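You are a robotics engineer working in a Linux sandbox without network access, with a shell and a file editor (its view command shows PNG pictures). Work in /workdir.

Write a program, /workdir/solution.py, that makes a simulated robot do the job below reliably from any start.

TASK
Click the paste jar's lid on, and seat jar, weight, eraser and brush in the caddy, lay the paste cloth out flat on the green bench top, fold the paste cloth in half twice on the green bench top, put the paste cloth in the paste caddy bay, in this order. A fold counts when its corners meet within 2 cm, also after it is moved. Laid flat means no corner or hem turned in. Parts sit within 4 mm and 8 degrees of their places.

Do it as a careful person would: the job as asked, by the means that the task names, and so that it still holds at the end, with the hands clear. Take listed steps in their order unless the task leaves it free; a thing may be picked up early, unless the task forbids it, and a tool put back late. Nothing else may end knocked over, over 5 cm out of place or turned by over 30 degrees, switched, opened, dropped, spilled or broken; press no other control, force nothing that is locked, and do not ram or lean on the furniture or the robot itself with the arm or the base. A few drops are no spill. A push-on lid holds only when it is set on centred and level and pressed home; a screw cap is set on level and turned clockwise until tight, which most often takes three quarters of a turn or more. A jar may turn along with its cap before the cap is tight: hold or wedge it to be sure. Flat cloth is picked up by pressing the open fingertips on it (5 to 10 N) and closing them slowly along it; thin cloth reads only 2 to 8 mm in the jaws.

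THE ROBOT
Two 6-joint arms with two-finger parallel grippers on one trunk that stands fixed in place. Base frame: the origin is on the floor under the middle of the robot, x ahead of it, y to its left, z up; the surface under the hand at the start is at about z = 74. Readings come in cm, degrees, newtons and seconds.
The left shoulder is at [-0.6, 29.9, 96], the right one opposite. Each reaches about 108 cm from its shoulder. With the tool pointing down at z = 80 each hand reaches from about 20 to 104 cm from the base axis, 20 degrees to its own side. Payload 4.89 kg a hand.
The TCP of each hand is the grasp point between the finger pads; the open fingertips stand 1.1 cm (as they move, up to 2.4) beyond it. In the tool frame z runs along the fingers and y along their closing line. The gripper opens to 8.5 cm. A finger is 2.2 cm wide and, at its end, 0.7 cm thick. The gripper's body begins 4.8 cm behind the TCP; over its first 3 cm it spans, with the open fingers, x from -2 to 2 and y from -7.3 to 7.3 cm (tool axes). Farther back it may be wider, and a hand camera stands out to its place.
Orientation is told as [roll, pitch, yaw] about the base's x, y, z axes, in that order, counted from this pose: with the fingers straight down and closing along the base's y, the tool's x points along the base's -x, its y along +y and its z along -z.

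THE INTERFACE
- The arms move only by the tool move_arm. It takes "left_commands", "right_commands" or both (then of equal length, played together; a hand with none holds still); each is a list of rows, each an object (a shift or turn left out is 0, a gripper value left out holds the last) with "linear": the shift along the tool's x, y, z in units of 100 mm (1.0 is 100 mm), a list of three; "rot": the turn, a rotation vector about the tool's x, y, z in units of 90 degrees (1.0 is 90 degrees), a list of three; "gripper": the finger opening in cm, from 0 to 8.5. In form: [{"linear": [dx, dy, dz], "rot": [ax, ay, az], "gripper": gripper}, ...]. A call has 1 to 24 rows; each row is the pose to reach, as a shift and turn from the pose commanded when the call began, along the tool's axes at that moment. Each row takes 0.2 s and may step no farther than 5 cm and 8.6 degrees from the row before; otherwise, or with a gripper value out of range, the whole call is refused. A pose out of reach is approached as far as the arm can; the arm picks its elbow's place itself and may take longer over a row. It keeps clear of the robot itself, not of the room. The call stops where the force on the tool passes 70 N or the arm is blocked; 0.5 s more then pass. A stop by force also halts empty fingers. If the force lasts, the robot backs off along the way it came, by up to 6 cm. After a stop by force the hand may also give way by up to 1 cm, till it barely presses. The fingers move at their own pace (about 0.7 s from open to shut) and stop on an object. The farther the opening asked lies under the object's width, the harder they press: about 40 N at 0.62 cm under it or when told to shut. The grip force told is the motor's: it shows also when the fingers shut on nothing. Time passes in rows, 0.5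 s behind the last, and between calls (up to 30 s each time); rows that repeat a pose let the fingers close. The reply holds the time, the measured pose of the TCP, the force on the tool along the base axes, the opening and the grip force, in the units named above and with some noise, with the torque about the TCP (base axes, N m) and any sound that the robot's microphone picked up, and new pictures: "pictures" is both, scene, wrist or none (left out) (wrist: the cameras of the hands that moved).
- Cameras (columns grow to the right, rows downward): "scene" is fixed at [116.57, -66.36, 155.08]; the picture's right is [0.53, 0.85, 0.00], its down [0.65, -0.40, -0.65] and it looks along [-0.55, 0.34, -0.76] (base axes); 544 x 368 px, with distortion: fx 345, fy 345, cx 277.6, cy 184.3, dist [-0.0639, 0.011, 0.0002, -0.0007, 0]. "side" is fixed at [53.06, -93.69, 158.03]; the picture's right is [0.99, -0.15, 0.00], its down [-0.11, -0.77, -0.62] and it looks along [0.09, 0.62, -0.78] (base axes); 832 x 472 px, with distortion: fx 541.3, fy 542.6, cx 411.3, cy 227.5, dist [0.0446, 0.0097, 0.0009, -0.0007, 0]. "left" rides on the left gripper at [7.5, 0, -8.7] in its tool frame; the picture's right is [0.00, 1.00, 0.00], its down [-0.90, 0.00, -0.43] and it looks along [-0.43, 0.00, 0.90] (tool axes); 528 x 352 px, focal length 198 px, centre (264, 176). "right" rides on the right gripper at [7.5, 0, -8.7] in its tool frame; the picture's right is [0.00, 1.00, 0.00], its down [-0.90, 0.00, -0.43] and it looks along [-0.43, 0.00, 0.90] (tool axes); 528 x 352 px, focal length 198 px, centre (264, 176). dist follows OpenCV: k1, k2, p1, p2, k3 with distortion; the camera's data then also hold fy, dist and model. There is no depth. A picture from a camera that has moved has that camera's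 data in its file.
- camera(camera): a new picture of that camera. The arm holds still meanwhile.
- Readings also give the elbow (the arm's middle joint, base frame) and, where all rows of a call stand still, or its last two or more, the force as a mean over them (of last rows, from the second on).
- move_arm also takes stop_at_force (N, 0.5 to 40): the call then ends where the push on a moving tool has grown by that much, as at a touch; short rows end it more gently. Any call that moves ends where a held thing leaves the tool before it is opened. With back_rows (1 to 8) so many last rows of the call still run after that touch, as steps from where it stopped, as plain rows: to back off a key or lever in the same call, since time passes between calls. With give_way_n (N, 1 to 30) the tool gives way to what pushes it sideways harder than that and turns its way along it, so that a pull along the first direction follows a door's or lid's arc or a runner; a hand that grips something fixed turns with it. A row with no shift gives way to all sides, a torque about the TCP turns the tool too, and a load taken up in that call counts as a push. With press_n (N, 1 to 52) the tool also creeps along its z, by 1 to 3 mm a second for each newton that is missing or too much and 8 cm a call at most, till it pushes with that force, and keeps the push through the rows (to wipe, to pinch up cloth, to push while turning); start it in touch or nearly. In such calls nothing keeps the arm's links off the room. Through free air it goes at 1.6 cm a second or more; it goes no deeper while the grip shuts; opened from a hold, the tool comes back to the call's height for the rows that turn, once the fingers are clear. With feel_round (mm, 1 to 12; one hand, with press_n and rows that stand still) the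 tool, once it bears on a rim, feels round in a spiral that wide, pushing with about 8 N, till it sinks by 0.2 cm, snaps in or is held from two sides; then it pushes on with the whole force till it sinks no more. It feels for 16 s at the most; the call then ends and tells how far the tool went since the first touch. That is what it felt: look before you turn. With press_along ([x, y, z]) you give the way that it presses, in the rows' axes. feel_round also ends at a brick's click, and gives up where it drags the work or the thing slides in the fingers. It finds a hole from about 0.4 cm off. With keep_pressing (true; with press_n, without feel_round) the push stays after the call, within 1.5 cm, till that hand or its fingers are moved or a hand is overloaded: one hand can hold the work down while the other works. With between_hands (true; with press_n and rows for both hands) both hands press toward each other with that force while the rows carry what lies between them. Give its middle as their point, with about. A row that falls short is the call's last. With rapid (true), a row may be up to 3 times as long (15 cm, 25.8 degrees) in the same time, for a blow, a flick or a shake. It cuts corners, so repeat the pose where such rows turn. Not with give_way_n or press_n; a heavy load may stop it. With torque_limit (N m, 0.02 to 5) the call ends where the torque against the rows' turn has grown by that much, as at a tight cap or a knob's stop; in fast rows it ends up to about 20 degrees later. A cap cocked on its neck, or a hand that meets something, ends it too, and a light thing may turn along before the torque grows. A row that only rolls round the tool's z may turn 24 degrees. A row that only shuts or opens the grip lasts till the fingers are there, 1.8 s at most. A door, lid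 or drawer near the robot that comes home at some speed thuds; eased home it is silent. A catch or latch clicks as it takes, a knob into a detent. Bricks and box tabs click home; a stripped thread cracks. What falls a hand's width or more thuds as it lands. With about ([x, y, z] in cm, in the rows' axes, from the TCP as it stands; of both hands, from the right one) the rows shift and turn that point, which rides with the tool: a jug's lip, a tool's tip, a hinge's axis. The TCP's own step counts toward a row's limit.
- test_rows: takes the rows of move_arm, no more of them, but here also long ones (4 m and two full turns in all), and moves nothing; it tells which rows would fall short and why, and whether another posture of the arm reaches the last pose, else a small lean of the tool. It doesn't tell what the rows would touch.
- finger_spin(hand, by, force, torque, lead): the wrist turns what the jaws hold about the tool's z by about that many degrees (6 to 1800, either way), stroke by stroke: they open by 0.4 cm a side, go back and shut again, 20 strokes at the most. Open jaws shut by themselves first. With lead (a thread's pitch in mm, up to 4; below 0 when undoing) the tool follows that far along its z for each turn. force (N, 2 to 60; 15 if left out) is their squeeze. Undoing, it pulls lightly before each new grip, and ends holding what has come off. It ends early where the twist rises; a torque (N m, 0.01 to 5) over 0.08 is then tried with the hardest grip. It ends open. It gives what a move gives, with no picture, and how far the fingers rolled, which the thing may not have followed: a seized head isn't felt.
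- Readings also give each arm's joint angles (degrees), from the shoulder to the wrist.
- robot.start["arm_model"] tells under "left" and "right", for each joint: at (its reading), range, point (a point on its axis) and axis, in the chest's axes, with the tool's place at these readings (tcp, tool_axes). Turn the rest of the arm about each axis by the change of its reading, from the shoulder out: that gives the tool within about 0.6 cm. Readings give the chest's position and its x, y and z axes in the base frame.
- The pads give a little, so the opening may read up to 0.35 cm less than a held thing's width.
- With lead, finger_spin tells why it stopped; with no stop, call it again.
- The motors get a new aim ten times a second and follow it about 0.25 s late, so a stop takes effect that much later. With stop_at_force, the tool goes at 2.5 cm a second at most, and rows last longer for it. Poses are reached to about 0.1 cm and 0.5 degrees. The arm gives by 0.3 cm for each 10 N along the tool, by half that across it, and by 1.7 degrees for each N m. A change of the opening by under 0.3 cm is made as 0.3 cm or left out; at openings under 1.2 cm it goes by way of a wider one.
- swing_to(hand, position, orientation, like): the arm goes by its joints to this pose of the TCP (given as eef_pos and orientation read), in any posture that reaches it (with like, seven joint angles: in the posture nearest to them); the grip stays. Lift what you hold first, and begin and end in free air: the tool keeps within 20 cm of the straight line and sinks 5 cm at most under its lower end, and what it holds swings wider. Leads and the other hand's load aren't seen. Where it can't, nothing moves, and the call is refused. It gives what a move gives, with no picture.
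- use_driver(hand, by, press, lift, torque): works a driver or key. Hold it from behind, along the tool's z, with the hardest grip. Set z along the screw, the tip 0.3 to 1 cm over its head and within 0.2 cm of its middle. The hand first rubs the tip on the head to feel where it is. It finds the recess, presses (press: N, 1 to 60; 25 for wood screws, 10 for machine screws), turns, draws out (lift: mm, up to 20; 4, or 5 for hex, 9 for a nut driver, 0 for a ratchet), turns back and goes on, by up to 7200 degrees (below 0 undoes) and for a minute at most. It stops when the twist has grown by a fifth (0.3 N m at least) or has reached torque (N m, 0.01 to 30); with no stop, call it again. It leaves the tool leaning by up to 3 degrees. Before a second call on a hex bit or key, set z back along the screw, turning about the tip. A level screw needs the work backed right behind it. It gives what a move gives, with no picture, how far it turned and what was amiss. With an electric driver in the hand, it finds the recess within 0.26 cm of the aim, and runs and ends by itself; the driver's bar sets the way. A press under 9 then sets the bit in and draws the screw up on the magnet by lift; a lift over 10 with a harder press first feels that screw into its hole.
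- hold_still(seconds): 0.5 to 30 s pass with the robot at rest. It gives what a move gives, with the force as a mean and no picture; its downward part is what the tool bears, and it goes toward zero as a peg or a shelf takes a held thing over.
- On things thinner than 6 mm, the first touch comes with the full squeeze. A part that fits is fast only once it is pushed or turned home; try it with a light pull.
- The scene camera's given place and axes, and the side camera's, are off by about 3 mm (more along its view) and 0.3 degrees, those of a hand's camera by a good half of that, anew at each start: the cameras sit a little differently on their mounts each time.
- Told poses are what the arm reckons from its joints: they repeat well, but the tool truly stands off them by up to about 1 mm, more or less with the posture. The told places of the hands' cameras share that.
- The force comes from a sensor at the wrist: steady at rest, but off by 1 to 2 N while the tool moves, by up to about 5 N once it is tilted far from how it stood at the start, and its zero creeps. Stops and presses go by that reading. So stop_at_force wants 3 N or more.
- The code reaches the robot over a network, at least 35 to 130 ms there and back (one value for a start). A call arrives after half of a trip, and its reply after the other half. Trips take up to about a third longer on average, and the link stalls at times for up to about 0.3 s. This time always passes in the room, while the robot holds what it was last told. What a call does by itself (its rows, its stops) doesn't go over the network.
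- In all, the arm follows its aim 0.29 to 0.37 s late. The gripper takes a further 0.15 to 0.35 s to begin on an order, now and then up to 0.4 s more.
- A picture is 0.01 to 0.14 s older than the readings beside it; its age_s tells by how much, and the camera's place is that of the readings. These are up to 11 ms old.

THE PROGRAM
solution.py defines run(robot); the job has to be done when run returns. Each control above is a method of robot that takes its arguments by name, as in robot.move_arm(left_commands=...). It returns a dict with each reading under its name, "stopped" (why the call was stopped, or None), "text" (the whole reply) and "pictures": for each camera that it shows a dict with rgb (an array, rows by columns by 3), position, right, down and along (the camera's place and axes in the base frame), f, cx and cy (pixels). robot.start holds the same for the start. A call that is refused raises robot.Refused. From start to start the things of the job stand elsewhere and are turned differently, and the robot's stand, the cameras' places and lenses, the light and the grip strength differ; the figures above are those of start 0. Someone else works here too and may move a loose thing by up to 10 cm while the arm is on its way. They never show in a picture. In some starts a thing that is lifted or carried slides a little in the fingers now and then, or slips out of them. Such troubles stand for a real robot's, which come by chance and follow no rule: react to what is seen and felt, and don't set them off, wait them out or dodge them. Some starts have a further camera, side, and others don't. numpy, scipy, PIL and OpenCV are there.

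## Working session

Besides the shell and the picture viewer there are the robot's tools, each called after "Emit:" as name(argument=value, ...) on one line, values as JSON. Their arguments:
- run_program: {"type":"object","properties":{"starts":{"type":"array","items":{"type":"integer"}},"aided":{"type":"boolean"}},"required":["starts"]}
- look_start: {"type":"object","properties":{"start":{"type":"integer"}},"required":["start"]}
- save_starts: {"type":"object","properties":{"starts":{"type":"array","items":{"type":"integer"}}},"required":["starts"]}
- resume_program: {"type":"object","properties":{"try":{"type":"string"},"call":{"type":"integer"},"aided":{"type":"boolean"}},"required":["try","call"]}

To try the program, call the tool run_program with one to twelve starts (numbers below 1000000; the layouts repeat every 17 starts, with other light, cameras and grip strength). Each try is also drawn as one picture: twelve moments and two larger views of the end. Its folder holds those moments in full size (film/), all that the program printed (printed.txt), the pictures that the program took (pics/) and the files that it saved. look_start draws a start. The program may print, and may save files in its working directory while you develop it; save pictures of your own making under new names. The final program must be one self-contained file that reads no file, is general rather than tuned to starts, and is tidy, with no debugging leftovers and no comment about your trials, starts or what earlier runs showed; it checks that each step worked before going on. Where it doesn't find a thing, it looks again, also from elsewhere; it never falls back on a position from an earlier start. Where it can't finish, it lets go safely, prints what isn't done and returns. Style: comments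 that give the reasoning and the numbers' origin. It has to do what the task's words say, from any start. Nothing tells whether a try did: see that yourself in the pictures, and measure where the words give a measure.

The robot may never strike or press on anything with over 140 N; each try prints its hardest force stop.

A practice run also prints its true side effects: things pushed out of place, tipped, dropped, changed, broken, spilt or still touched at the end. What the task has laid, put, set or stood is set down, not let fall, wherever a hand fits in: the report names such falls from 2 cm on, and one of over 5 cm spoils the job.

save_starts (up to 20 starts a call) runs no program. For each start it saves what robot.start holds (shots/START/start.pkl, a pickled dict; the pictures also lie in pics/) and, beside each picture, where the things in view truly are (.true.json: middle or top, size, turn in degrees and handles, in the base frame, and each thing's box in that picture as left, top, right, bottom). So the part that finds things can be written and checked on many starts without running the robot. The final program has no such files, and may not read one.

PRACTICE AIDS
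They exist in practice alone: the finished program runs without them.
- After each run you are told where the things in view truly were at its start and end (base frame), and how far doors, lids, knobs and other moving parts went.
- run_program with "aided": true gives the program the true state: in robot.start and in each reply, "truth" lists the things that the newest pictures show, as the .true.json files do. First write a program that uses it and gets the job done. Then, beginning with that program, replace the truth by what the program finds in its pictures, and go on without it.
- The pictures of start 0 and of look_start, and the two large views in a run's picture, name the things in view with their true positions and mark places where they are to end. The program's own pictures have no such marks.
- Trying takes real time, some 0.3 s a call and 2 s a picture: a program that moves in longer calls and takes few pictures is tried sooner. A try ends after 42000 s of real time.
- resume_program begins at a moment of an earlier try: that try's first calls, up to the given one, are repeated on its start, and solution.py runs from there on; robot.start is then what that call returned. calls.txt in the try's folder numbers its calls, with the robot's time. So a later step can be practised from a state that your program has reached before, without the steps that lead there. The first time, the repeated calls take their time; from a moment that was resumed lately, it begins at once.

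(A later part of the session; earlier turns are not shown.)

```bash
cd /workdir; wc -l dev/src/*.py; cat dev/src/e_cloth.py
```

```text
   62 dev/src/a_geom.py
  258 dev/src/b_rig.py
  142 dev/src/c_fit.py
  122 dev/src/c_view.py
  233 dev/src/d_parts.py
  167 dev/src/d_things.py
  484 dev/src/e_cloth.py
   76 dev/src/f_run.py
   55 dev/src/x_dev.py
 1599 total
# ---------------------------------------------------------------- the cloth

SIDE = 25.0         # the cloth's edge, measured
OVERHANG = 1.8      # enough for the pads; from about 2.2 cm on a hem droops
INSET = 2.0         # from the bench's edge to a hem that is to lie well on the top
MARGIN = 1.5        # from a corner to the middle of the 2.2 cm wide finger
SLANT = 60          # of the fingers from the vertical, so that one of them gets under a hem
TUG = 0.55          # how far the lower finger takes a hem along as it is drawn out
ROLLS = {"right": 90, "left": -90}      # these put each hand's camera on its outer side


def straight_side(outline, outward, within=30, rounded=0.7):
    """The ends, anticlockwise, of the longest straight side that faces about this bearing. Its
    corners may be rounded off by so much."""
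    def rim(facing, depth=0.7):
        out = outline @ unit(facing)
        return outline[out > out.max() - depth]

    facing = max(np.arange(outward - within, outward + within + 0.1), key=lambda a: len(rim(a)) - np.std(rim(a) @ unit(a)))
    out, along = turned(rim(facing), -facing).T
    ends = np.percentile(rim(facing, rounded) @ unit(facing + 90), [0, 100])
    return turned(np.stack([np.polyval(np.polyfit(along, out, 1), ends), ends], -1), facing)


def length(side):
    return norm(side[1] - side[0])


def lacking(outline):
    """How far the outline stays, at the worst, inside the flat cloth's square that fits it best."""
    points = np.float32(outline)
    centre, _, angle = cv2.minAreaRect(points)
    corners = [centre + turned([SIDE / 2, SIDE / 2], angle + a) for a in range(0, 360, 90)]
    rim = [a + s * (b - a) for a, b in zip(corners, np.roll(corners, 1, 0)) for s in np.arange(0, 1, 0.1)]
    return -min(cv2.pointPolygonTest(points, tuple(p), True) for p in rim)


def extent(outline):
    """The shorter and the longer side of the smallest oblong around an outline."""
    return np.sort(cv2.minAreaRect(np.float32(outline))[1])


def slanted(tip, aim, roll, slant=SLANT):
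    """The pose with shut fingertips at tip, pointing along the bearing aim. At a roll of 90 or
    -90 the jaws close in an upright plane."""
    axes = tool(aim + roll, slant * unit(aim))
    return tip - tip_length(0) * axes[:, 2], axes


def at_edge(y, aim):
    """Where the fingertips go to take an overhang at y: the pads' nearer corner just short of
    the bench, their middle at the cloth's height."""
    return at([-1.1 * abs(unit(aim)[1]), y + unit(aim)[1]], BENCH + 0.3)


class ClothWork:
    """Flattening, folding and stowing. A hem is slid out over the bench's front edge and taken
    with one finger under it and one on top: unlike a pinch, that leaves no ridge and keeps the
    layers as they lie. The right hand does all that needs only one."""

    def __init__(self, rig):
        self.rig = rig
        self.caddy = self.tray = self.tray_home = None
        self.place = None               # where the cloth is expected
        self.y = None                   # the middle of the stretch of bench that is worked on
        self.aims, self.tips = {}, {}   # of the hands that hold a hem, as they took it

    # -- seeing

    def outline(self, around, distance=36, height=0.2, boxed=False):
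        """The cloth's outline, from a picture taken over it and mapped at the height of its rim.
        It is sought along the bench if it isn't where it is expected."""
        self.rig.park("left")
        for place in np.array([around, (14, -35), (32, -35), (14, -65), (14, -5), (32, -5)], float):
            for _ in range(3):
                shot = self.rig.look("right", at(place, BENCH), distance, tool(0))
                plan = Plan(shot, (max(-6, place[0] - 24), place[1] - 30), place + [20, 30], BENCH + height)
                mask = cloth_mask(plan, boxed)
                if mask.sum() < 50 * plan.scale ** 2:
                    break
                outline = plan.outline(mask)
                middle = (outline.min(0) + outline.max(0)) / 2
                if norm(middle - place) < 6:
                    return outline
                place = middle.clip((5, -80), (45, 5))
        raise Trouble("the cloth was not found")

    def lower_corner(self, hand):
        """The corner of the lying half and the hem beside it, seen past the fingers that hold
        the other half. The picture's blur takes 0.15 cm off a corner."""
        outward = np.array([-1, 1 if hand == "left" else -1])
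        expected = np.array([4.5, self.y + outward[1] * SIDE / 2])
        plan = Plan(self.rig.picture(hand), expected - [6, 7], expected + [8, 7], BENCH + 0.2)
        mask = cloth_mask(plan)
        if mask.any():
            outline = plan.outline(mask)
            return outline[np.argmax(outline @ outward)] + 0.15 * outward, straight_side(outline, 180, 15)

    # -- the tray

    def shift_tray(self, to_x, cloth):
        """Takes the tray by its front wall, as far from the cloth as can be, and slides it."""
        rig = self.rig
        spots = [self.tray[:2] + turned([-9.85, y], self.tray[3]) for y in (7.5, 0, -7.5)]
        spot = max(spots, key=lambda spot: min(5, -cv2.pointPolygonTest(np.float32(cloth), tuple(spot), True)))
        shift = np.array([to_x - self.tray[0], 0, 0])
        hand = "right"
        yaw = rig.facing(hand, spot, self.tray[3] + 90)
        rig.travel(hand, *rig.level_jaws(hand, at(spot, BENCH + 2.6), yaw, 2.5), 84, grip=2.5)
        rig.shift(hand, [0, 0, -1.7], step=1, stop_at_force=6)
        rig.grip(hand, 0)
        rig.st(hand,'tray')  #D
        if 0.1 < rig.width(hand) < 0.8:
            rig.shift(hand, shift, step=2)
        rig.grip(hand, 2.5)
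        rig.rise(hand, 7)

    def measure_tray(self, near):
        for distance, yaw in ((36, 0), (30, 40), (30, -40)):
            shot = self.rig.look("right", at(near, BENCH), distance, tool(yaw))
            pose, share = fit(shot, TRAY, np.array([*near[:2], BENCH, 0]), 8, 12, rows=1000)
            self.rig.err('tray',pose,share)  #D
            if share > 0.35:
                self.tray = pose
                return
        raise Trouble("the tray was not found")

    def move_tray(self, to_x, cloth):
        for _ in range(4):
            if abs(self.tray[0] - to_x) < 1:
                return
            self.shift_tray(to_x, cloth)
            self.measure_tray([(self.tray[0] + to_x) / 2, self.tray[1]])
        raise Trouble("the tray does not move")

    def make_room(self, caddy):
        """The spread cloth needs 28 cm from the edge. Beside the tray there is that much; where
        the left hand doesn't get there, the tray is pushed back and the place before it is used."""
        rig, self.caddy = self.rig, caddy
        rig.tag='tray'  #D
        cloth = self.outline(caddy[:2] + [0, -35], 36, 0.6, boxed=True)
        self.measure_tray(cloth.mean(0))
        if self.tray_home is None:
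            self.tray_home = self.tray
        self.y = self.tray_home[1] - 11.3 - SIDE / 2 - 2.5
        if rig.stretch("left", *slanted(at([24, self.y + SIDE / 2], BENCH + 25), 0, ROLLS["left"])) > rig.SPAN:
            self.y = caddy[1] - 20.7 - SIDE / 2 - 2
            self.move_tray(40.5, cloth)
        self.place = self.tray[:2]
        log('station',round(self.y,1))  #D

    def return_tray(self):
        if self.tray_home is not None and self.tray is not self.tray_home:
            self.rig.park("left")
            self.measure_tray(self.tray)
            self.move_tray(self.tray_home[0], self.caddy[None, :2])

    # -- opening the heap

    def pinches(self, outline):
        """Places and closing lines for a pinch, the best first: 4 cm in from what looks like a
        corner, else in the heap's middle. The jaws must not come down on or astride a wall."""
        walls = np.concatenate([placed(TRAY, self.tray), placed(BAY_WALL, self.caddy)])[:, :2]
        corners = sorted(corners_of(outline), key=lambda corner: corner[0] + 0.02 * corner[1][0])
        options = [(point + 4 * unit(diagonal - 18), diagonal - 18) for _, point, diagonal in corners]
        options += [(outline.mean(0), line_of) for line_of in (90, 45, 0)]
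        return [(place, line_of) for place, line_of in options if place[0] > 3 and
                (np.abs(turned(walls - place, -line_of)) - [3.3, 1.2]).max(1).min() > 0]

    def pinch(self, place, line_of):
        """Presses the tips, 5 cm apart, on the cloth and shuts them. Returns the hand and its
        yaw, or None where it got nothing."""
        rig = self.rig
        options = []
        for hand in OTHER:
            for yaw in (line_of + 90, line_of - 90):
                pose = rig.level_jaws(hand, at(place, BENCH + 3), yaw, 5)
                hung = rig.reaching(hand, at([-7, self.y], 112), yaw - line_of - 40)
                rolls = abs(rig.roll(hand, *pose)), abs(rig.roll(hand, *hung))
                lean = norm(yaw_and_lean(pose[1])[1])
                if max(rolls) < 168 and rig.stretch(hand, *pose) < rig.SPAN:
                    options.append((lean + 0.03 * sum(rolls), hand, yaw, pose))
        if not options:
            return None
        _, hand, yaw, pose = min(options, key=lambda option: option[0])
        rig.park(OTHER[hand])
        rig.travel(hand, *pose, 85, grip=5)
        rig.shift(hand, [0, 0, -3.5], step=1, stop_at_force=4)
        rig.press(hand, 8, 2, gripper=0)
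        rig.rise(hand, 3)
        rig.st(hand,'pinch %s'%place.round(1))  #D
        if rig.width(hand) > 0.1:
            return hand, yaw
        rig.grip(hand, 5)

    def drag(self, outline, choice):
        """Hangs the cloth from a corner, out beyond the edge, and draws it up over the edge, which
        combs it open. It hangs 40 degrees askew so that one hem after the other is drawn straight."""
        rig, pinches = self.rig, self.pinches(outline)
        if not pinches:
            raise Trouble("no place to pinch the cloth")
        place, line_of = pinches[choice % len(pinches)]
        pinched = self.pinch(place, line_of)
        if pinched:
            hand, yaw = pinched
            askew, y = yaw - line_of - 40, self.y - 1
            rig.go(hand, rig.reaching(hand, at(place, 95), yaw), rig.reaching(hand, at(place - [6, 0], 112), yaw),
                   rig.reaching(hand, at([-7, y], 112), askew))
            rig.cam(hand,'hang'); rig.cl('  hang')  #D
            rig.go(hand, *[rig.reaching(hand, at([x, y], BENCH + up), askew) for x, up in ((-7, 5), (2, 4), (24, 3.8))], step=3)
            rig.grip(hand, 3)
            rig.rise(hand, 5)
        return bool(pinched)

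    # -- sliding

    def slide(self, side, depth, x, y, askew=0):
        """Presses the open fingertips on the cloth, depth behind a side, and leads that side to
        face the robot, its nearer end at x and its middle at y. The pads hold the cloth better
        than the bench does, and it follows their turn by 95 percent. In a wide turn it swings
        out over the edge, to keep its far corners off what stands behind."""
        rig, along = self.rig, bearing(side[1] - side[0])
        turn = wrap(askew - 90 - along) / 0.95
        place = side.mean(0) + depth * unit(along + 90)
        to = np.array([x + length(side) / 2 * abs(unit(askew)[1]), y]) + depth * unit(askew)
        via = (place + to) / 2 - [7 * unit(turn)[1] ** 4, 0]
        yaw = rig.facing("right", place, along + 90 + turn / 2) - turn / 2
        rig.travel("right", at(place, BENCH + 4), tool(yaw), BENCH + 9, grip=8.5)
        rig.shift("right", [0, 0, -3.8], step=1, stop_at_force=3.5)
        height = rig.pose("right")[0][2]
        rig.go("right", (at(via, height), tool(yaw + turn / 2)), (at(to, height), tool(yaw + turn)), step=1.2, turn=4, press_n=4)
        rig.rise("right", 6)

    def bring_out(self, side, y, depth, askew=0):
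        """Slides a side out over the edge, and returns the outline and the side as they then lie.
        Turned askew, only one end stands out. A drooping hem looks shorter from above than it is,
        so the last slide always starts from on the bench, where the hem can be measured."""
        whole = length(side)
        for _ in range(6):
            ready = side[:, 0].min() > 0.2 and abs(wrap(bearing(side[1] - side[0]) + 90 - askew)) < 20
            self.slide(side, depth, -OVERHANG if ready else 1.5, y, askew)
            self.rig.tag='out'  #D
            outline = self.outline([1.2 * depth, y], 36 if depth > 7 else 28)
            side = straight_side(outline, 180 + askew, 20, 2)
            self.rig.cl('out %s %s'%(ready,side.round(1).tolist()))  #D
            if length(side) < 0.7 * whole:
                break
            ends = side[:, 0] if askew == 0 else side[:, 0].min()
            if ready and np.abs(ends + OVERHANG).max() < 0.7:
                return outline, side
        raise Trouble("the cloth does not slide as it should")

    # -- holding a hem

    def bite(self, ys, rolls):
        """Shuts each hand on the overhang at its y. Thin cloth reads 0.15 cm, empty jaws 0."""
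        rig, poses = self.rig, {}
        self.tips = {hand: at_edge(y, self.aims[hand]) for hand, y in ys.items()}
        for hand, tip in self.tips.items():
            point, axes = poses[hand] = slanted(tip, self.aims[hand], rolls[hand])
            rig.travel(hand, point - at(4 * unit(self.aims[hand]), 0), axes, BENCH + 12, grip=6)
        rig.move({hand: [pose] for hand, pose in poses.items()}, step=2)
        rig.grip(ys, 0)
        log('bite',[(h[0],self.aims[h],rig.load(h)[0].round().tolist(),rig.width(h)) for h in ys])  #D
        if min(rig.width(hand) for hand in ys) < 0.1:
            self.let_go()
            raise Trouble("the hem was missed")

    def let_go(self):
        """Opens a little, and draws the lower finger out from under the cloth."""
        rig = self.rig
        rig.grip(self.aims, 1.6)
        rig.move({hand: [(rig.pose(hand)[0] + at(-back * unit(aim), up), None) for back, up in ((3.5, 0.3), (4, 6))]
                  for hand, aim in self.aims.items()}, step=1.5)

    def held_at(self, x, height, y=None, turn=0):
        """The poses that bring the middle between the two hands' fingertips to x, y and height."""
        middle = np.mean(list(self.tips.values()), 0)[:2]
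        to = np.array([x, middle[1] if y is None else y])
        return {hand: slanted(at(to + turned(tip[:2] - middle, turn), BENCH + height), self.aims[hand], ROLLS[hand])
                for hand, tip in self.tips.items()}

    def paths(self, profile, **place):
        return {hand: [self.held_at(x, height, **place)[hand] for x, height in profile] for hand in OTHER}

    def take_hem(self, side):
        """Takes a side by both ends. Where the right shoulder stands close, the hands point askew
        to keep the wrists off the robot and off each other: the least aims that do are used."""
        rig = self.rig
        outline, side = self.bring_out(side, self.y, 9.5)
        out = outline[outline[:, 0] < -0.7, 1]
        ys = {"right": out.min() + MARGIN, "left": out.max() - MARGIN}
        for margin, right in itertools.product((1.5, 0), range(0, -60, -5)):
            for left in (0.5 * right, right, right - 10):
                self.aims = {"right": right, "left": left}
                self.tips = {hand: at_edge(y, self.aims[hand]) for hand, y in ys.items()}
                way = [(-6, 12), (-8, 3), (-3.5, -margin), (0, -margin), (10, 10), (-5, 26), (-5, 15)]
                if rig.gap(self.held_at(0, 0)) > 12.5 and rig.stretch("right", *self.held_at(-5, 10)["right"]) > 15:
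                    if all(rig.can(self.paths(way, y=side[:, 1].mean() + aside)) for aside in (0, margin)):
                        self.bite(ys, ROLLS)
                        return side
                    log('  aims',margin,self.aims,rig.why[:160])  #D
        raise Trouble("the two hands cannot get at the hem")

    # -- the steps

    def relay(self, side):
        """Hangs the cloth from one side and trails it down a shallow ramp toward the robot, so
        that the lower hem grazes the bench instead of rolling under. The ramp starts at 23.7 cm,
        just over the hanging length."""
        rig = self.rig
        self.take_hem(side)
        far = next(x for x in np.arange(25, 0, -0.5)
                   if all(rig.stretch(hand, *pose) < rig.SPAN for hand, pose in self.held_at(x, 25).items()))
        log('far',far)  #D
        rig.move(self.paths([(1, 4), (9, 16), (far, 26)]), step=4)
        rig.move(self.paths([(far, 23.7), (far - 6, 21), (far - 10, 18.3), (far - 17, 11), (min(1, far - 22), 4), (-4, 1)]), step=1.7)
        self.let_go()

    def pull_in(self, outline):
        """Draws a cloth that hangs over the edge wholly onto the bench. It is led by its far hem,
        as it buckles where it is pushed. What stands behind begins at 28.5 cm."""
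        (near, right), (far, left) = outline.min(0), outline.max(0)
        to = np.clip(far + INSET - near, SIDE + INSET + 0.5, 28.3)
        self.slide(np.array([[far, left], [far, right]]), -4.5, to, self.y)

    def flatten(self):
        """Opens the cloth until its outline is the full square, well inside the bench top, and
        returns its front side. A heap is combed over the edge; that leaves it to chance whether
        the flaps open, so it is done as often as need be. Once it is mostly open, it is hung from
        its best side and laid anew."""
        rig, misses, pulls = self.rig, 0, 0
        for _ in range(40):
            rig.tag='laid'  #D
            boxed = self.place[0] > 25
            outline = self.outline(self.place, 36, 0.6 if boxed else 0.2, boxed)
            self.place, area = outline.mean(0), cv2.contourArea(np.float32(outline)) / SIDE ** 2
            sides = [straight_side(outline, facing, 22) for facing in (180, -135, 135, -90, 90)]
            side = max(zip(sides, (0, 0, 0, 1, 1)), key=lambda pair: min(length(pair[0]), SIDE - 1.5) - pair[1])[0]
            inside = outline[:, 0].min() > 1.1
            rig.cl('LAID area %.2f lack %.1f sides %s'%(area,lacking(outline),[round(length(s),1) for s in sides]))  #D
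            if area < 0.65 or length(side) < 17:
                misses, pulls = 0 if self.drag(outline, misses // 2) else misses + 1, 0
            elif inside and lacking(outline) < 1:
                return side
            elif pulls and not inside:
                self.pull_in(outline)
                pulls -= 1
            else:
                self.relay(side)
                pulls = 3
            if not misses:
                self.place = np.array([13, self.y])
        raise Trouble("the cloth does not come flat")

    def lay_half(self):
        """Lifts the held cloth clear, lets it hang before the edge and draws half of it up onto
        the bench. Returns the middle and the turn of the hem that then lies there."""
        rig = self.rig
        for _ in range(3):
            rig.move(self.paths([(2, 8), (-2, 17), (-4.5, 26), (-4.5, 19)]), step=3.5)
            rig.move(self.paths([(7, 18), (16, 14), (17.5, 10.5), (13, 7)]), step=1.7)
            for stop in ((10, 5.3), (7.5, 4.2)):
                rig.move(self.paths([stop]), step=1.7)
                rig.tag='half'  #D
                left, right = self.lower_corner("left"), self.lower_corner("right")
                rig.cl('half %s'%[c and (c[0].round(1).tolist(),round(bearing(c[1][0]-c[1][1])-90)) for c in (left,right)])  #D
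                if left and right:
                    # The left finger hides most of its end; the right end must point at that corner.
                    hem = left[0] - right[0]
                    if abs(norm(hem) - SIDE) < 1.2 and abs(wrap(bearing(hem) - bearing(right[1][0] - right[1][1]))) < 8:
                        return right[0] + hem / 2, bearing(hem) - 90
        raise Trouble("the lower half does not lie straight")

    def fold_under(self, side):
        """The first fold: the held hem comes back over the lower one, so that the cloth needn't
        turn over in the fingers."""
        rig = self.rig
        hem = self.take_hem(side)
        in_hand = np.mean(list(self.tips.values()), 0)[:2] - hem.mean(0)
        slope = wrap(bearing(hem[0] - hem[1]) - 90)
        middle, turn = self.lay_half()
        x, y = middle + in_hand + TUG * unit(np.mean(list(self.aims.values())))
        rig.move(self.paths([(x + 1.5, 2.6), (x, 1.7)], y=y, turn=turn - slope), step=1)
        rig.note('down')  #D
        self.let_go()
        rig.tag='fold1'  #D
        outline = self.outline([10, self.y], 30, 0.8)
        rig.cl('FOLD1 %s'%extent(outline).round(1))  #D
        if np.any(np.abs(extent(outline) - [SIDE / 2 + 0.6, SIDE + 1]) > [1, 1.3]):
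            raise Trouble("the first fold is out of true")
        return outline

    def rolling(self, left, right):
        """A hand's way from the strip's right end over to its left. It rolls by half a
        turn with the cloth; the bend takes up 1.1 cm, so it goes that much farther."""
        along = (left - right) / norm(left - right)
        aim = bearing(along) - 90
        start = at_edge(right[1] + MARGIN, aim)[:2]
        end = start + (2 * ((left + right) / 2 - start) @ along + 1.1) * along + TUG * unit(aim)
        return aim, [slanted(at(start + share * (end - start), BENCH + height), aim, roll) for share, height, roll in (
            (0, 0.3, -90), (0.03, 3, -80), (0.25, 7.5, -45), (0.5, 9.5, 0), (0.7, 7.5, 45), (0.87, 4.3, 78), (1, 2.1, 90))]

    def roller(self, askew):
        """The hand that can do the second fold, and the y at which it can."""
        for y in np.arange(self.y, -5, 4):
            right = np.array([-OVERHANG, y - SIDE / 2])
            aim, way = self.rolling(right + SIDE * unit(90 + askew), right)
            back = way[0][0] - at(6 * unit(aim), 0) - [0, 3, 0]
            for hand in sorted(OTHER, key=lambda hand: abs(self.rig.heading(hand, *way[3]))):
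                self.rig.park(OTHER[hand])
                if self.rig.can({hand: [(back + [0, 0, 10], way[0][1]), (back, way[0][1]), *way]}):
                    return hand, y
                log('  strip',hand,y,self.rig.why[:200])  #D
        raise Trouble("neither hand can do the second fold")

    def fold_over(self, outline):
        """The second fold: the two right corners are taken and rolled over onto the left ones.
        The strip lies 15 degrees askew, so that only they overhang."""
        rig, askew = self.rig, -15
        hand, y = self.roller(askew)
        left, right = self.bring_out(straight_side(outline, 180, rounded=2), y, 5.5, askew)[1]
        aim, way = self.rolling(left, right)
        self.aims = {hand: aim}
        rig.park(OTHER[hand])
        self.bite({hand: right[1] + MARGIN}, {hand: -90})
        exp_fold2(self, hand, left, right)  #D
        rig.go(hand, *way[1:], step=1.4)
        rig.cam(hand,'arcend'); rig.cl('arcend')  #D
        self.let_go()
        rig.tag='fold2'  #D
        outline = self.outline([9, y + 6], 26, 0.8)
        rig.report('FOLD2 %s'%extent(outline).round(1))  #D
        if extent(outline)[1] > SIDE / 2 + 2.3:
            raise Trouble("the second fold is out of true")
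        return outline

    def stow(self, outline):
        """The packet is taken where its four corners lie, so that they cannot part, and trailed
        into the bay from its far side, 0.8 cm over the bench."""
        rig, bay, askew = self.rig, self.caddy[:2], 15
        side = straight_side(outline, 170, 35, 2)
        stack = self.bring_out(side, side[:, 1].mean(), 5, askew)[1][0]
        rig.report('OVER %s'%stack.round(1))  #D
        hand = rig.nearer(bay)
        rig.park(OTHER[hand])
        self.aims = {hand: askew}
        self.bite({hand: stack[1] - MARGIN}, ROLLS)

        def way(origin, aim, steps):
            return [slanted(at(origin + x * unit(aim), BENCH + height), aim, ROLLS[hand], slant) for x, height, slant in steps]

        over_bay = bay + [-0.7, 3.8]
        rig.go(hand, *way(self.tips[hand][:2], askew, [(1, 4, 55), (5, 12, 45), (10, 20, 40)]), step=2)
        rig.go(hand, rig.within_reach(hand, *way(over_bay, 0, [(6, 20, 40)])[0]), step=3.5)
        rig.go(hand, *way(over_bay, 0, [(6, 13.8, 40), (3, 10.8, 40), (-2, 5.8, 40), (-3.5, 3, 40)]), step=1.5)
        rig.grip(hand, 2.2)
        point = rig.pose(hand)[0]
        rig.go(hand, (point + [-2.5, 0, 1], None), (point + [-3, 0, 7], None), step=1.5)
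        self.place = bay
        rig.tag='bay'  #D
        plan = Plan(rig.look(hand, at(bay, BENCH), 30), bay - [24, 14], bay + 14, BENCH + 1.8)
        mask = cloth_mask(plan, boxed=True)
        rig.report('BAY %s'%([extent(plan.outline(mask)).round(1),(plan.outline(mask).mean(0)-bay).round(1)] if mask.any() else None))  #D
        if not mask.any() or np.abs(plan.outline(mask).mean(0) - bay).max() > 4 or extent(plan.outline(mask))[1] > SIDE / 2 + 4:
            raise Trouble("the cloth does not lie folded in the bay")

    def put_down(self):
        """Lays whatever is still held on the bench, and takes both hands away."""
        rig = self.rig
        holding = {hand: rig.pose(hand) for hand in OTHER if 0.1 < rig.width(hand) < 1.3}
        if holding:
            middle = np.mean([point for point, _ in holding.values()], 0)
            stops = [at(middle, max(middle[2], 90)), at([15, self.y], max(middle[2], 90)), at([8, self.y], BENCH + 7)]
            rig.move({hand: [rig.within_reach(hand, point + stop - middle, axes) for stop in stops]
                      for hand, (point, axes) in holding.items()}, step=3)
        rig.grip(OTHER, 3)
        rig.rise([hand for hand in OTHER if rig.pose(hand)[0][2] < 88] or "right", 8)
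        rig.park("left")

    def fold_and_stow(self):
        self.stow(self.fold_over(self.fold_under(self.flatten())))
```

```bash
cd /workdir; cat dev/src/a_geom.py dev/src/b_rig.py dev/src/c_view.py dev/src/f_run.py dev/src/x_dev.py
```

```text
import itertools
from dataclasses import dataclass
from typing import Callable

import cv2
import numpy as np
from scipy import ndimage
from scipy.optimize import least_squares
from scipy.spatial.transform import Rotation
from scipy.stats import siegelslopes

# ---------------------------------------------------------------- geometry

DOWN = np.diag([-1.0, 1.0, -1.0])   # tool axes at orientation [0, 0, 0], from the interface


def wrap(a, period=360):
    return (a + period / 2) % period - period / 2


def bearing(v):
    return float(np.degrees(np.arctan2(v[1], v[0])))


def unit(a):
    return np.array([np.cos(np.radians(a)), np.sin(np.radians(a))])


def norm(v):
    return float(np.linalg.norm(v))


def at(xy, z):
    return np.array([xy[0], xy[1], z], float)


def spin(a):
    return Rotation.from_euler("z", a, degrees=True).as_matrix()


def turned(xy, a):
    return np.asarray(xy, float) @ spin(a)[:2, :2].T


def tool(yaw, lean=(0.0, 0.0)):
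    """Tool axes. The jaws close along yaw + 90 and the camera sits at yaw + 180; lean is a
    level vector, in degrees, that tells where the fingers point off the vertical."""
    tip = Rotation.from_rotvec([lean[1], -lean[0], 0.0], degrees=True).as_matrix()
    return tip @ spin(yaw) @ DOWN


def yaw_and_lean(axes):
    z = axes[:, 2]
    off = norm(z[:2])
    lean = z[:2] / max(off, 1e-9) * np.degrees(np.arctan2(off, -z[2]))
    upright = (tool(0, lean) @ DOWN).T @ axes
    return bearing(-upright[:, 0]), lean


def tip_length(opening):
    """How far the fingertips stand beyond the TCP: the jaws swing on links (felt on the bench)."""
    return float(np.interp(opening, [0, 3, 5, 7, 8.5], [2.4, 2.35, 2.15, 1.7, 1.1]))


# ---------------------------------------------------------------- the arms

OTHER = {"left": "right", "right": "left"}


class Trouble(Exception):
    """A step that could not be done; the message says which."""


class Rig:
    """The robot, commanded by absolute poses (TCP, tool axes) in a frame of the caller's choice."""

    # Lengths from robot.start["arm_model"]: TCP to wrist, the wrist's two offsets, and the
    # 81.7 cm of upper arm plus forearm, less a margin that keeps the elbow from locking.
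    HAND, SIDE_OFFSET, WRIST_OFFSET, SPAN = 24.2, 13.4, 10.0, 80.3
    # The caddy stands at the bench's window end, and the window's handles stand out at the
    # height of a wrist. 16 cm left of the bay, a joint 12 cm thick is still 5 cm short of them.
    WINDOW = 16

    def __init__(self, robot):
        self.robot = robot
        self.last = dict(robot.start)
        self.origin, self.axes = np.zeros(3), np.eye(3)
        self.camera_errors = {}
        self.snapped = False

    def reframe(self, origin, turn):
        """Shifts and turns the frame that all poses and pictures are told in."""
        self.origin, self.axes = self.origin + self.axes @ at(origin, 0), self.axes @ spin(turn)

    def local(self, point):
        return (np.asarray(point, float) - self.origin) @ self.axes

    def shoulder(self, hand):
        in_chest = np.array(self.robot.start["arm_model"][hand]["point"][0])
        return self.local(self.robot.start["chest position"] + in_chest @ self.robot.start["chest axes"])

    def pose(self, hand):
        turn = Rotation.from_euler("xyz", self.last[hand + "_orientation"], degrees=True)
        return self.local(self.last[hand + "_eef_pos"]), self.axes.T @ turn.as_matrix() @ DOWN

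    def width(self, hand):
        return self.last[hand + "_grip_width"]

    def load(self, hand):
        """Force (N) and torque (N cm) on the tool."""
        return np.array([self.last[hand + "_contact_force"], 100 * np.array(self.last[hand + "_torque"])]) @ self.axes

    def call(self, control, **arguments):
        try:
            reply = getattr(self.robot, control)(**arguments)
        except self.robot.Refused as refusal:
            raise Trouble(f"a move was refused ({refusal})") from refusal
        self.last.update(reply)
        self.snapped |= "snap" in reply["text"]
        return reply

    # -- reach

    def heading(self, hand, point, axes=DOWN):
        """Bearing of the arm's plane, which passes the wrist on the outer side."""
        wrist = point - self.HAND * axes[:, 2] - self.shoulder(hand)
        aside = np.degrees(np.arcsin(min(1.0, self.SIDE_OFFSET / norm(wrist[:2]))))
        return bearing(wrist) + (aside if hand == "left" else -aside)

    def wrist(self, hand, point, axes):
        """The three wrist joints, from the hand toward the forearm."""
        left = at(unit(self.heading(hand, point, axes) + 90), 0)
        link = np.cross(axes[:, 2], left)
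        last = point - self.HAND * axes[:, 2]
        middle = last - self.WRIST_OFFSET * link / norm(link)
        return last, middle, middle + self.SIDE_OFFSET * left * (1 if hand == "left" else -1)

    def stretch(self, hand, point, axes):
        """The distance that upper arm and forearm must span for this pose."""
        return norm(self.wrist(hand, point, axes)[2] - self.shoulder(hand))

    def window_excess(self, hand, point, axes):
        return max(0, max(joint[1] for joint in self.wrist(hand, point, axes)) - self.WINDOW)

    def roll(self, hand, point, axes):
        """The last joint's angle; it stops at 175 degrees either way."""
        return wrap(yaw_and_lean(axes)[0] - self.heading(hand, point, axes))

    def nearer(self, place):
        return min(OTHER, key=lambda hand: norm(self.shoulder(hand)[:2] - place[:2]))

    def gap(self, poses):
        """The least distance between the middle lines of the two hands and wrists."""
        lines = []
        for hand, (point, axes) in poses.items():
            joints = [point + axes @ [4, 0, -8.7], point - 4.8 * axes[:, 2], *self.wrist(hand, point, axes)]
            lines.append(np.concatenate([np.linspace(a, b, 8) for a, b in zip(joints, joints[1:])]))
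        return np.linalg.norm(lines[0][:, None] - lines[1], axis=-1).min()

    def outward(self, hand, point):
        return bearing(np.asarray(point)[:2] - self.shoulder(hand)[:2])

    def level_jaws(self, hand, tip, yaw, opening):
        """A pose with the fingertips at tip. It leans for reach only about the closing line, so
        that both tips stay equally low. 1.1 cm is half a finger's width."""
        way = unit(yaw) * np.sign(unit(yaw) @ unit(self.outward(hand, tip)))
        for size in range(0, 46, 2):
            axes = tool(yaw, size * way)
            point = tip - tip_length(opening) * axes[:, 2] + [0, 0, 1.1 * abs(axes[2, 0])]
            if self.stretch(hand, point, axes) < self.SPAN:
                break
        return point, axes

    def reaching(self, hand, target, yaw, lean=(0, 0), offset=(0, 0, 0)):
        """The pose that brings the point offset of the tool to target. It leans further where
        the arm would run out of reach or come near the window."""
        lean = np.array(lean, float)
        for _ in range(25):
            axes = tool(yaw, lean)
            point = target - axes @ offset
            if self.stretch(hand, point, axes) > self.SPAN:
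                lean += 2 * unit(self.outward(hand, target))
            elif self.window_excess(hand, point, axes):
                lean += [0, 2]
            else:
                break
        return point, axes

    def facing(self, hand, point, line):
        """Of the two yaws along this line, the one with the camera on the robot's side."""
        ahead = self.heading(hand, at(point, 80))
        return ahead + wrap(line - ahead, 180)

    # -- motion

    def _yaw_change(self, hand, start, end):
        """The way round that doesn't pass the last joint's stop."""
        return self.roll(hand, *end) - self.roll(hand, *start) + wrap(self.heading(hand, *end) - self.heading(hand, *start))

    def _leg(self, hand, start, end, count):
        """Poses from start to end. A turn on the way may swing the wrist out of reach, though
        both ends are within it; the way is then bent toward the shoulder."""
        (yaw, lean), (_, end_lean) = yaw_and_lean(start[1]), yaw_and_lean(end[1])
        swing = self._yaw_change(hand, start, end)
        beyond = max(0.7, self.stretch(hand, *start) - self.SPAN, self.stretch(hand, *end) - self.SPAN)
        return [self.within_reach(hand, start[0] + s * (end[0] - start[0]), tool(yaw + s * swing, lean + s * (end_lean - lean)), beyond)
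                for s in np.arange(1, count) / count] + [end]

    def _sample(self, paths, step, turn):
        """Cuts the hands' ways into equally many poses, about step and turn apart at the most."""
        poses = {hand: [self.pose(hand)] for hand in paths}
        for goals in zip(*paths.values()):
            legs, count = {}, 1
            for hand, (point, axes) in zip(paths, goals):
                start = poses[hand][-1]
                legs[hand] = start, (np.asarray(point, float), start[1] if axes is None else axes)
                tip = norm(yaw_and_lean(legs[hand][1][1])[1] - yaw_and_lean(start[1])[1])
                way = [start[0]] + [point for point, _ in self._leg(hand, *legs[hand], 8)]
                far = 8 * np.linalg.norm(np.diff(way, axis=0), axis=1).max()
                count = max(count, int(np.ceil(max(far / step, (abs(self._yaw_change(hand, *legs[hand])) + tip) / turn))))
            for hand in paths:
                poses[hand] += self._leg(hand, *legs[hand], count)
        return {hand: way[1:] for hand, way in poses.items()}

    def _rows(self, hand, poses, grip=None):
        here, frame = self.pose(hand)
        return [{"linear": ((point - here) @ frame / 10).tolist(),
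                 "rot": (Rotation.from_matrix(frame.T @ axes).as_rotvec(degrees=True) / 90).tolist(),
                 **({} if grip is None else {"gripper": float(grip)})} for point, axes in poses]

    def can(self, paths):
        """Whether the robot finds these paths within its joints' range and clear of itself."""
        rows = {hand + "_commands": self._rows(hand, poses) for hand, poses in self._sample(paths, 100, 50).items()}
        verdict = self.robot.test_rows(**rows)["text"]
        self.why = verdict  #D
        return "fall short" not in verdict

    def move(self, paths, step=4.2, turn=7.5, grip=None, **options):
        """Moves each hand of paths through its list of (point, axes or None to keep them). A call
        ends after a quarter turn, as rotation vectors beyond that make steps seem longer."""
        poses = self._sample(paths, step, turn)
        while all(poses.values()):
            rows = {hand: self._rows(hand, way[:24], grip) for hand, way in poses.items()}
            count = min(next((k for k, row in enumerate(own) if norm(row["rot"]) > 1), 24) for own in rows.values())
            reply = self.call("move_arm", **{hand + "_commands": own[:count] for hand, own in rows.items()}, **options)
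            if reply["stopped"]:
                if "stop_at_force" in options:
                    break
                raise Trouble(reply["stopped"].split(";")[0])
            for hand, way in poses.items():
                if "short by" in reply["text"] and norm(self.pose(hand)[0] - way[:count][-1][0]) > 1:
                    raise Trouble(f"the {hand} hand could not get where it was needed")
                del way[:count]
        return reply

    def go(self, hand, *path, **options):
        return self.move({hand: path}, **options)

    def shift(self, hand, by, **options):
        return self.go(hand, (self.pose(hand)[0] + by, None), **options)

    def grip(self, hands, opening, **options):
        """Two rows that stand still, so that the fingers arrive."""
        for hand in [hands] if isinstance(hands, str) else hands:
            options[hand + "_commands"] = [{"gripper": float(opening)}] * 2
        return self.call("move_arm", **options)

    def press(self, hand, force, rows=3, **row):
        """Presses straight down, however the tool leans."""
        return self.call("move_arm", **{hand + "_commands": [row] * rows},
                         press_n=force, press_along=(-self.pose(hand)[1][2]).tolist())

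    def travel(self, hand, point, axes, clear, **options):
        """Goes up to the height clear, across, and down to the pose."""
        here, now = self.pose(hand)
        path = [self.within_reach(hand, at(here, clear), now)] if here[2] < clear - 0.5 else []
        if point[2] < clear - 0.5:
            path.append(self.within_reach(hand, at(point, clear), axes))
        return self.go(hand, *path, (point, axes), **options)

    def within_reach(self, hand, point, axes, beyond=0):
        """The pose, drawn toward the shoulder as far as need be."""
        point = np.array(point, float)
        while self.stretch(hand, point, axes) > self.SPAN + beyond:
            point[:2] -= 0.1 * unit(self.outward(hand, point))
        return point, axes

    def rise(self, hands, by, **options):
        """Up, and back toward the shoulder where the arm would run out of reach."""
        return self.move({hand: [self.within_reach(hand, self.pose(hand)[0] + [0, 0, by], self.pose(hand)[1])]
                          for hand in ([hands] if isinstance(hands, str) else hands)}, **options)

    def park(self, hand):
        """Drawn back and 26 cm up, 25 degrees to the hand's own side of the work."""
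        away = self.outward(hand, (12, -50)) + (25 if hand == "left" else -25)
        point = at(self.shoulder(hand)[:2] + 40 * unit(away), 100)
        if norm(point - self.pose(hand)[0]) > 2:
            self.travel(hand, point, tool(self.heading(hand, point)), 92)

    # -- pictures

    def look(self, hand, target, distance, axes=None, grip=8.5):
        """A picture with the target in the middle of what the fingers leave clear. That is 0.15
        off the tool's z as seen from the camera, which the interface has at [7.5, 0, -8.7]."""
        yaw, lean = (self.outward(hand, target), (0, 0)) if axes is None else yaw_and_lean(axes)
        point, axes = self.reaching(hand, target, yaw, lean, [7.5 - 0.15 * distance, 0, distance - 8.7])
        self.travel(hand, point, axes, 87, grip=grip)
        return self.picture(hand)

    def picture(self, camera):
        """The exposure lags behind a move, so a picture with burnt-out parts is taken once more."""
        shot = dict(self.call("camera", camera=camera)["pictures"][camera])
        if np.mean(shot["rgb"].min(-1) > 215) > 0.03:
            shot = dict(self.call("camera", camera=camera)["pictures"][camera])
        shot["position"] = self.local(shot["position"])
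        for axis in ("right", "down", "along"):
            shot[axis] = np.asarray(shot[axis]) @ self.axes
        return remounted(shot, self.camera_errors.get(camera, np.zeros(6)))


# ---------------------------------------------------------------- pictures

BENCH = 74.0    # height of the bench top, from the interface


def project(shot, points):
    """Pixel columns and rows of points, with OpenCV's lens model where the camera has one."""
    d = np.asarray(points, float) - shot["position"]
    depth = np.maximum(d @ shot["along"], 1e-3)
    x, y = d @ shot["right"] / depth, d @ shot["down"] / depth
    if shot.get("dist") is not None:
        k1, k2, p1, p2, k3 = shot["dist"]
        r = np.minimum(x * x + y * y, 4)
        gain = 1 + r * (k1 + r * (k2 + r * k3))
        x, y = (x * gain + 2 * p1 * x * y + p2 * (r + 2 * x * x),
                y * gain + 2 * p2 * x * y + p1 * (r + 2 * y * y))
    return np.stack([shot["f"] * x + shot["cx"], shot.get("fy", shot["f"]) * y + shot["cy"]], -1)


def on_level(shot, pixels, z):
    """Where the rays through these pixels of a hand's camera meet the level z."""
    x, y = np.moveaxis((pixels - np.array([shot["cx"], shot["cy"]])) / shot["f"], -1, 0)
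    rays = shot["along"] + x[..., None] * shot["right"] + y[..., None] * shot["down"]
    return shot["position"][:2] + rays[..., :2] * (z - shot["position"][2]) / np.minimum(rays[..., 2:], -1e-3)


def sample(image, pixels):
    rows = np.moveaxis(pixels[..., ::-1] - 0.5, -1, 0)
    return np.stack([ndimage.map_coordinates(image[..., c], rows, float, 1, "nearest")
                     for c in range(image.shape[2])], -1)


class Plan:
    """A picture redrawn as a map of the level plane z, within a box of the working frame."""

    def __init__(self, shot, low, high, z=BENCH, scale=5, rows=1000):
        self.low, self.scale = np.array(low, float), scale
        self.x, self.y = np.meshgrid(*[np.arange(a, b, 1 / scale) for a, b in zip(low, high)], indexing="ij")
        pixels = project(shot, np.stack([self.x, self.y, np.full_like(self.x, z)], -1))
        self.seen = np.all((pixels > 1) & (pixels < [shot["rgb"].shape[1] - 1, min(rows, len(shot["rgb"]) - 1)]), -1)
        self.rgb = sample(shot["rgb"], pixels) + 1

    def outline(self, mask):
        rings = cv2.findContours(mask.astype(np.uint8), cv2.RETR_EXTERNAL, cv2.CHAIN_APPROX_NONE)[0]
        return max(rings, key=cv2.contourArea)[:, 0, ::-1] / self.scale + self.low


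def tints(rgb):
    """Redness, blueness and brightness as logarithms, so that dim and bright light look alike."""
    log = np.log(rgb)
    return log[..., 0] - log[..., 1], log[..., 2] - log[..., 1], log[..., 1]


def tints_off_bench(rgb, seen=True):
    """The tints less the bench's own, which takes out the camera's colour cast. The bench is
    the greenest thing in view."""
    red, blue, light = tints(ndimage.gaussian_filter(rgb, (0.8, 0.8, 0)))
    seen = np.broadcast_to(seen, red.shape)
    lit = seen & (light > np.percentile(light[seen], 90) - 0.7)
    green = red + blue
    bench = lit & (red < np.percentile(red[lit & (green < np.percentile(green[lit], 60))], 10) + 0.06)
    return [t - np.median(t[bench]) for t in (red, blue, light)]


def largest(mask):
    labels, count = ndimage.label(mask)
    return ndimage.binary_fill_holes(labels == 1 + np.argmax(np.bincount(labels.ravel(), minlength=2)[1:]))


def burnt_out(plan):
    """Where red and green are both at the sensor's limit, and where blue is too. The limit falls
    off toward a picture's rim, but the colours' ratio stays; sunlit bench is a little greener."""
    smooth = ndimage.gaussian_filter(plan.rgb, (1.3, 1.3, 0))
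    share = smooth / np.percentile(smooth[plan.seen], 99.5, 0)
    red, green, blue = np.moveaxis(share, -1, 0)
    burnt = (red > 0.955) & (green > 0.93) & ((red > green - 0.012) | (smooth[..., 0] > 255))
    burnt &= smooth[..., 0] > np.maximum(215, 0.96 * smooth[..., 1])
    return burnt, burnt & (blue > green - 0.012) & (smooth[..., 2] > 0.93 * smooth[..., 1])


def cloth_mask(plan, boxed=False):
    """The cloth is yellow, or burnt out in sunlight. Sure patches of cloth and of other things
    are grown until they meet at the sharpest edge between them. Beyond the bench's edge only
    light yellow is sure, as the floor may be brown or sunlit; pure white may be the tray."""
    red, blue, light = tints_off_bench(plan.rgb, plan.seen)
    yellow = (red > 0.1) & (blue < -0.2 - 1.6 * np.maximum(red - 0.27, 0)) & (light > np.where(plan.x < 0.5, -0.7, -1.4))
    burnt, white = burnt_out(plan)
    like = (yellow | burnt) & plan.seen
    core = ndimage.binary_erosion(like & (yellow | ~white & (plan.x > 0) & (not boxed)), iterations=3)
    core = ndimage.binary_fill_holes(core & largest(ndimage.binary_dilation(core, iterations=6)))
    if core.sum() < 4 * plan.scale ** 2:
        return core & False
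    pale = (red > 0.1) & (light > 0) & (blue < 0.1) & (plan.x > 0)
    seeds = core + 2 * ~ndimage.binary_dilation(like | pale, iterations=3) * ~core
    seeds[ndimage.distance_transform_edt(~core) > 3.3 * plan.scale] = 2
    colours = np.clip(128 + np.stack([500 * red, 150 * blue, 100 * light], -1) - [60, 0, 0], 0, 255)
    grown = cv2.watershed(colours.astype(np.uint8), seeds.astype(np.int32))
    return largest(ndimage.binary_opening(grown != 2) & ndimage.binary_dilation(grown == 1))


def corners_of(outline, arm=4.5):
    """Places where an outline turns like a corner of the cloth: two straight hems at a right
    angle. Each comes as (flaw, point, bearing of the diagonal), the likeliest first."""
    way = np.append(0, np.cumsum(np.linalg.norm(np.diff(outline, axis=0), axis=1)))
    ring = np.stack([np.interp(np.arange(0, way[-1], 0.25), way, c) for c in outline.T], -1)
    steps, found = np.arange(3, round(4 * arm)), []
    for k, point in enumerate(ring):
        hems = [ring.take(k + way * steps, 0, mode="wrap") for way in (1, -1)]
        fits = [np.linalg.svd(hem - hem.mean(0), full_matrices=False) for hem in hems]
        a, b = (fit[2][0] * np.sign(fit[2][0] @ (hem[-1] - hem[0])) for fit, hem in zip(fits, hems))
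        angle = wrap(bearing(b) - bearing(a))
        if 55 < abs(angle) < 125:
            corner = hems[0].mean(0) + a * np.linalg.solve(np.stack([a, -b], 1), hems[1].mean(0) - hems[0].mean(0))[0]
            inside = cv2.pointPolygonTest(np.float32(ring), tuple(corner + 2 * (a + b)), False) > 0
            flaw = sum(fit[1][1] for fit in fits) + abs(abs(angle) - 90) / 25 + norm(corner - point)
            found += [(flaw, corner, bearing(a + b))] * inside
    best = []
    for corner in sorted(found, key=lambda corner: corner[0]):
        best += [corner] * all(norm(corner[1] - other[1]) > 3 for other in best)
    return best


# ---------------------------------------------------------------- the job

def survey(rig):
    """Finds the caddy and sets the working frame: x runs inward from the bench's front edge, y
    to the left from the bay's middle. Returns the caddy's pose in it."""
    for camera in [c for c in ("scene", "side", "left", "right") if c in rig.robot.start["pictures"]]:
        caddy, share = find_caddy(rig.picture(camera))
        if share > 0.55:
            rig.reframe(caddy, caddy[3])
            x, turn = front_edge([rig.picture(camera)], (-45, -60), (-15, 10))
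            rig.reframe([x, 0], turn)
            return np.array([-x, 0, BENCH, -turn])
    raise Trouble("the caddy was not found")


def calibrate_hands(rig, parts):
    """The hands' cameras sit up to 3 mm off, more than the pockets allow. The caddy's known shape
    shows their errors; the edge is then measured again from close by."""
    rig.tag='cal'  #D
    target = parts.seat_of(ERASER)[:3] + [0, 0, 1]
    for hand in dict.fromkeys(["right", parts.hand]):
        rig.park(OTHER[hand])
        distance = 21 if hand == parts.hand else 32
        shots = [rig.look(hand, target, distance, tool(rig.outward(hand, target) + roll)) for roll in (-70, 0, 70)]
        caddy, share, error = calibrate(shots, CADDY, parts.caddy)
        rig.err('caddy',caddy,share); log('cam',hand,error.round(2))  #D
        if share > 0.65:
            parts.caddy, rig.camera_errors[hand] = caddy, error
    rig.tag='edge'  #D
    shots = [rig.look(parts.hand, at([6, y], BENCH), 30, tool(0)) for y in (-15, -50)]
    x, turn = front_edge(shots, (-3, -75), (3, 10), FINGER_ROW)
    rig.reframe([x, 0], turn)
    parts.caddy = np.array([*turned(parts.caddy[:2] - [x, 0], -turn), BENCH, parts.caddy[3] - turn])
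    rig.frame_err()  #D


def persist(step, tidy, tries=4):
    """Does a step; when it goes wrong, tidies up and starts it afresh."""
    for left in reversed(range(tries)):
        try:
            return step()
        except Trouble as trouble:
            log('TROUBLE',trouble)  #D
            tidy()
            if not left:
                raise


def run(robot):
    rig = Rig(robot)
    rig = Dev(robot)  #D
    to_do = ["click the lid on", "seat the jar", "seat the weight", "seat the eraser", "seat the brush",
             "lay the cloth out, fold it twice and put it in the bay", "put the tray back"]
    try:
        parts, cloth = PartsWork(rig, survey(rig)), ClothWork(rig)
        calibrate_hands(rig, parts)
        persist(parts.close_jar, parts.put_back)
        to_do.pop(0)
        for part in (JAR, WEIGHT, ERASER, BRUSH):
            persist(lambda: parts.seat(part), parts.put_back)
            to_do.pop(0)
        try:
            persist(lambda: cloth.make_room(parts.caddy), cloth.put_down, 2)
            persist(cloth.fold_and_stow, cloth.put_down)
            to_do.pop(0)
        finally:
            cloth.return_tray()
            to_do.pop()
        for hand in OTHER:
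            rig.park(hand)
    except Trouble as trouble:
        log('ABORT',trouble)  #D
        print(f"Stopped, as {trouble}. Not done: {'; '.join(to_do)}.")
    except Exception:  #D
        import traceback; log(traceback.format_exc())  #D
    rig.finish()  #D
import glob,os,re,pickle,json,time
np.set_printoptions(legacy='1.25',suppress=True)
LIMIT=800
LOG=open('log.txt','w')
def log(*a): print(*a,file=LOG,flush=True)
def startno():
    m=re.search(r'start(\d+)',os.getcwd()); return int(m.group(1)) if m else None
NAMES={'lid':'jar lid','jar':'paste jar','weight':'brass weight','eraser':'eraser','brush':'paste brush','caddy':'paste caddy bay','tray':'drip tray'}
class Dev(Rig):
    """logs only: nothing of the truth reaches the program"""
    def __init__(s,robot):
        super().__init__(robot); s.truth={}; s.n=0; s.tag='v'; s.ncall=0; s.tr(robot.start); s.t0=time.time()
    def tr(s,o):
        for t in o.get('truth') or []: s.truth[t['name']]=t
    def call(s,c,**a):
        if s.last['time']>LIMIT: raise RuntimeError('dev time limit')
        o=super().call(c,**a); s.tr(o); s.ncall+=1
        if o.get('stopped') and 'stop_at_force' not in a: log('  STOP',o['time'],o['stopped'][:100])
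        for l in o.get('text','').split('\n'):
            if 'short' in l or 'heard' in l: log('  NOTE',o['time'],l[:170])
        return o
    def where(s,n):
        t=s.truth.get(NAMES[n])
        return None if t is None else np.array([*s.local(t.get('centre',t.get('top'))),t['yaw']+90-bearing(s.axes[:,0])])
    def err(s,n,pose,q):
        w=s.where(n)
        log('saw',n,'q%.2f'%q,*([] if w is None else [(pose-w)[:2].round(2),round(wrap(pose[3]-w[3],180),1) if n in('caddy','tray','eraser','brush') else '']))
    def offset(s,n):
        w,c=s.where(n),s.where('caddy'); P={'jar':JAR,'weight':WEIGHT,'eraser':ERASER,'brush':BRUSH}.get(n)
        if w is None or c is None: return ''
        if P is None: return (w-s.where('jar'))[:3].round(1)
        return '%s z%s tilt%s'%((turned(w[:2]-c[:2],-c[3])-P.seat[:2]).round(2),s.truth[NAMES[n]]['foot_top_z'][0],s.truth[NAMES[n]]['tilt'])
    def frame_err(s):
        t=s.truth.get('green bench top')
        if t: log('frame',(s.local(t['top'])[:2]-[40,-49.1]).round(2),round(wrap(t['yaw']+90-bearing(s.axes[:,0])),2),s.shoulder('left')[:2].round(),s.shoulder('right')[:2].round())
    def corners(s): return s.local(s.truth['paste cloth']['own_corners'])
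    def picture(s,c):
        p=dict(super().picture(c)); s.n+=1; q=dict(p); q['truth']=json.loads(json.dumps(s.truth)); q['frame']=(s.origin,bearing(s.axes[:,0])); q['hand']=(c,s.pose(c),s.width(c)) if c in OTHER else None
        if 'paste cloth' in s.truth: q['corners']=s.corners(); q['open']=s.truth['paste cloth']['lies_open']
        pickle.dump(q,open('p%03d_%s.pkl'%(s.n,s.tag),'wb')); return p
    def cam(s,c,tag):
        old,s.tag=s.tag,tag; p=s.picture(c); s.tag=old; return p
    def note(s,tag): s.cam('right',tag); s.cl(tag)
    def st(s,h,tag=''):
        l=s.last; p,R=s.pose(h); y,le=yaw_and_lean(R); log(tag,'t',l['time'],h,p.round(1),round(y),le.round(),'F',l[h+'_contact_force'],'w',l[h+'_grip_width'])
    def cl(s,tag=''):
        if 'paste cloth' not in s.truth: return log(tag)
        log(tag,'|',str((s.corners()-[0,0,74]).round(1).tolist()).replace(', ',' '),s.truth['paste cloth']['lies_open'],round(s.truth['paste cloth']['top_z']-74,1))
    def report(s,tag):
        if 'paste cloth' not in s.truth: return log(tag)
        C=s.corners(); c=C[:,:2].mean(0); log(tag,'|',round(max(norm(p-q) for p in C for q in C),1),c.round(1),str((C-at(c,74)).round(1).tolist()).replace(', ',' '),s.truth['paste cloth']['lies_open'])
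    def finish(s):
        global LIMIT; LIMIT=1e9; s.cam('scene','end'); log('END',s.last['time'],'calls',s.ncall,'real',round(time.time()-s.t0))
```

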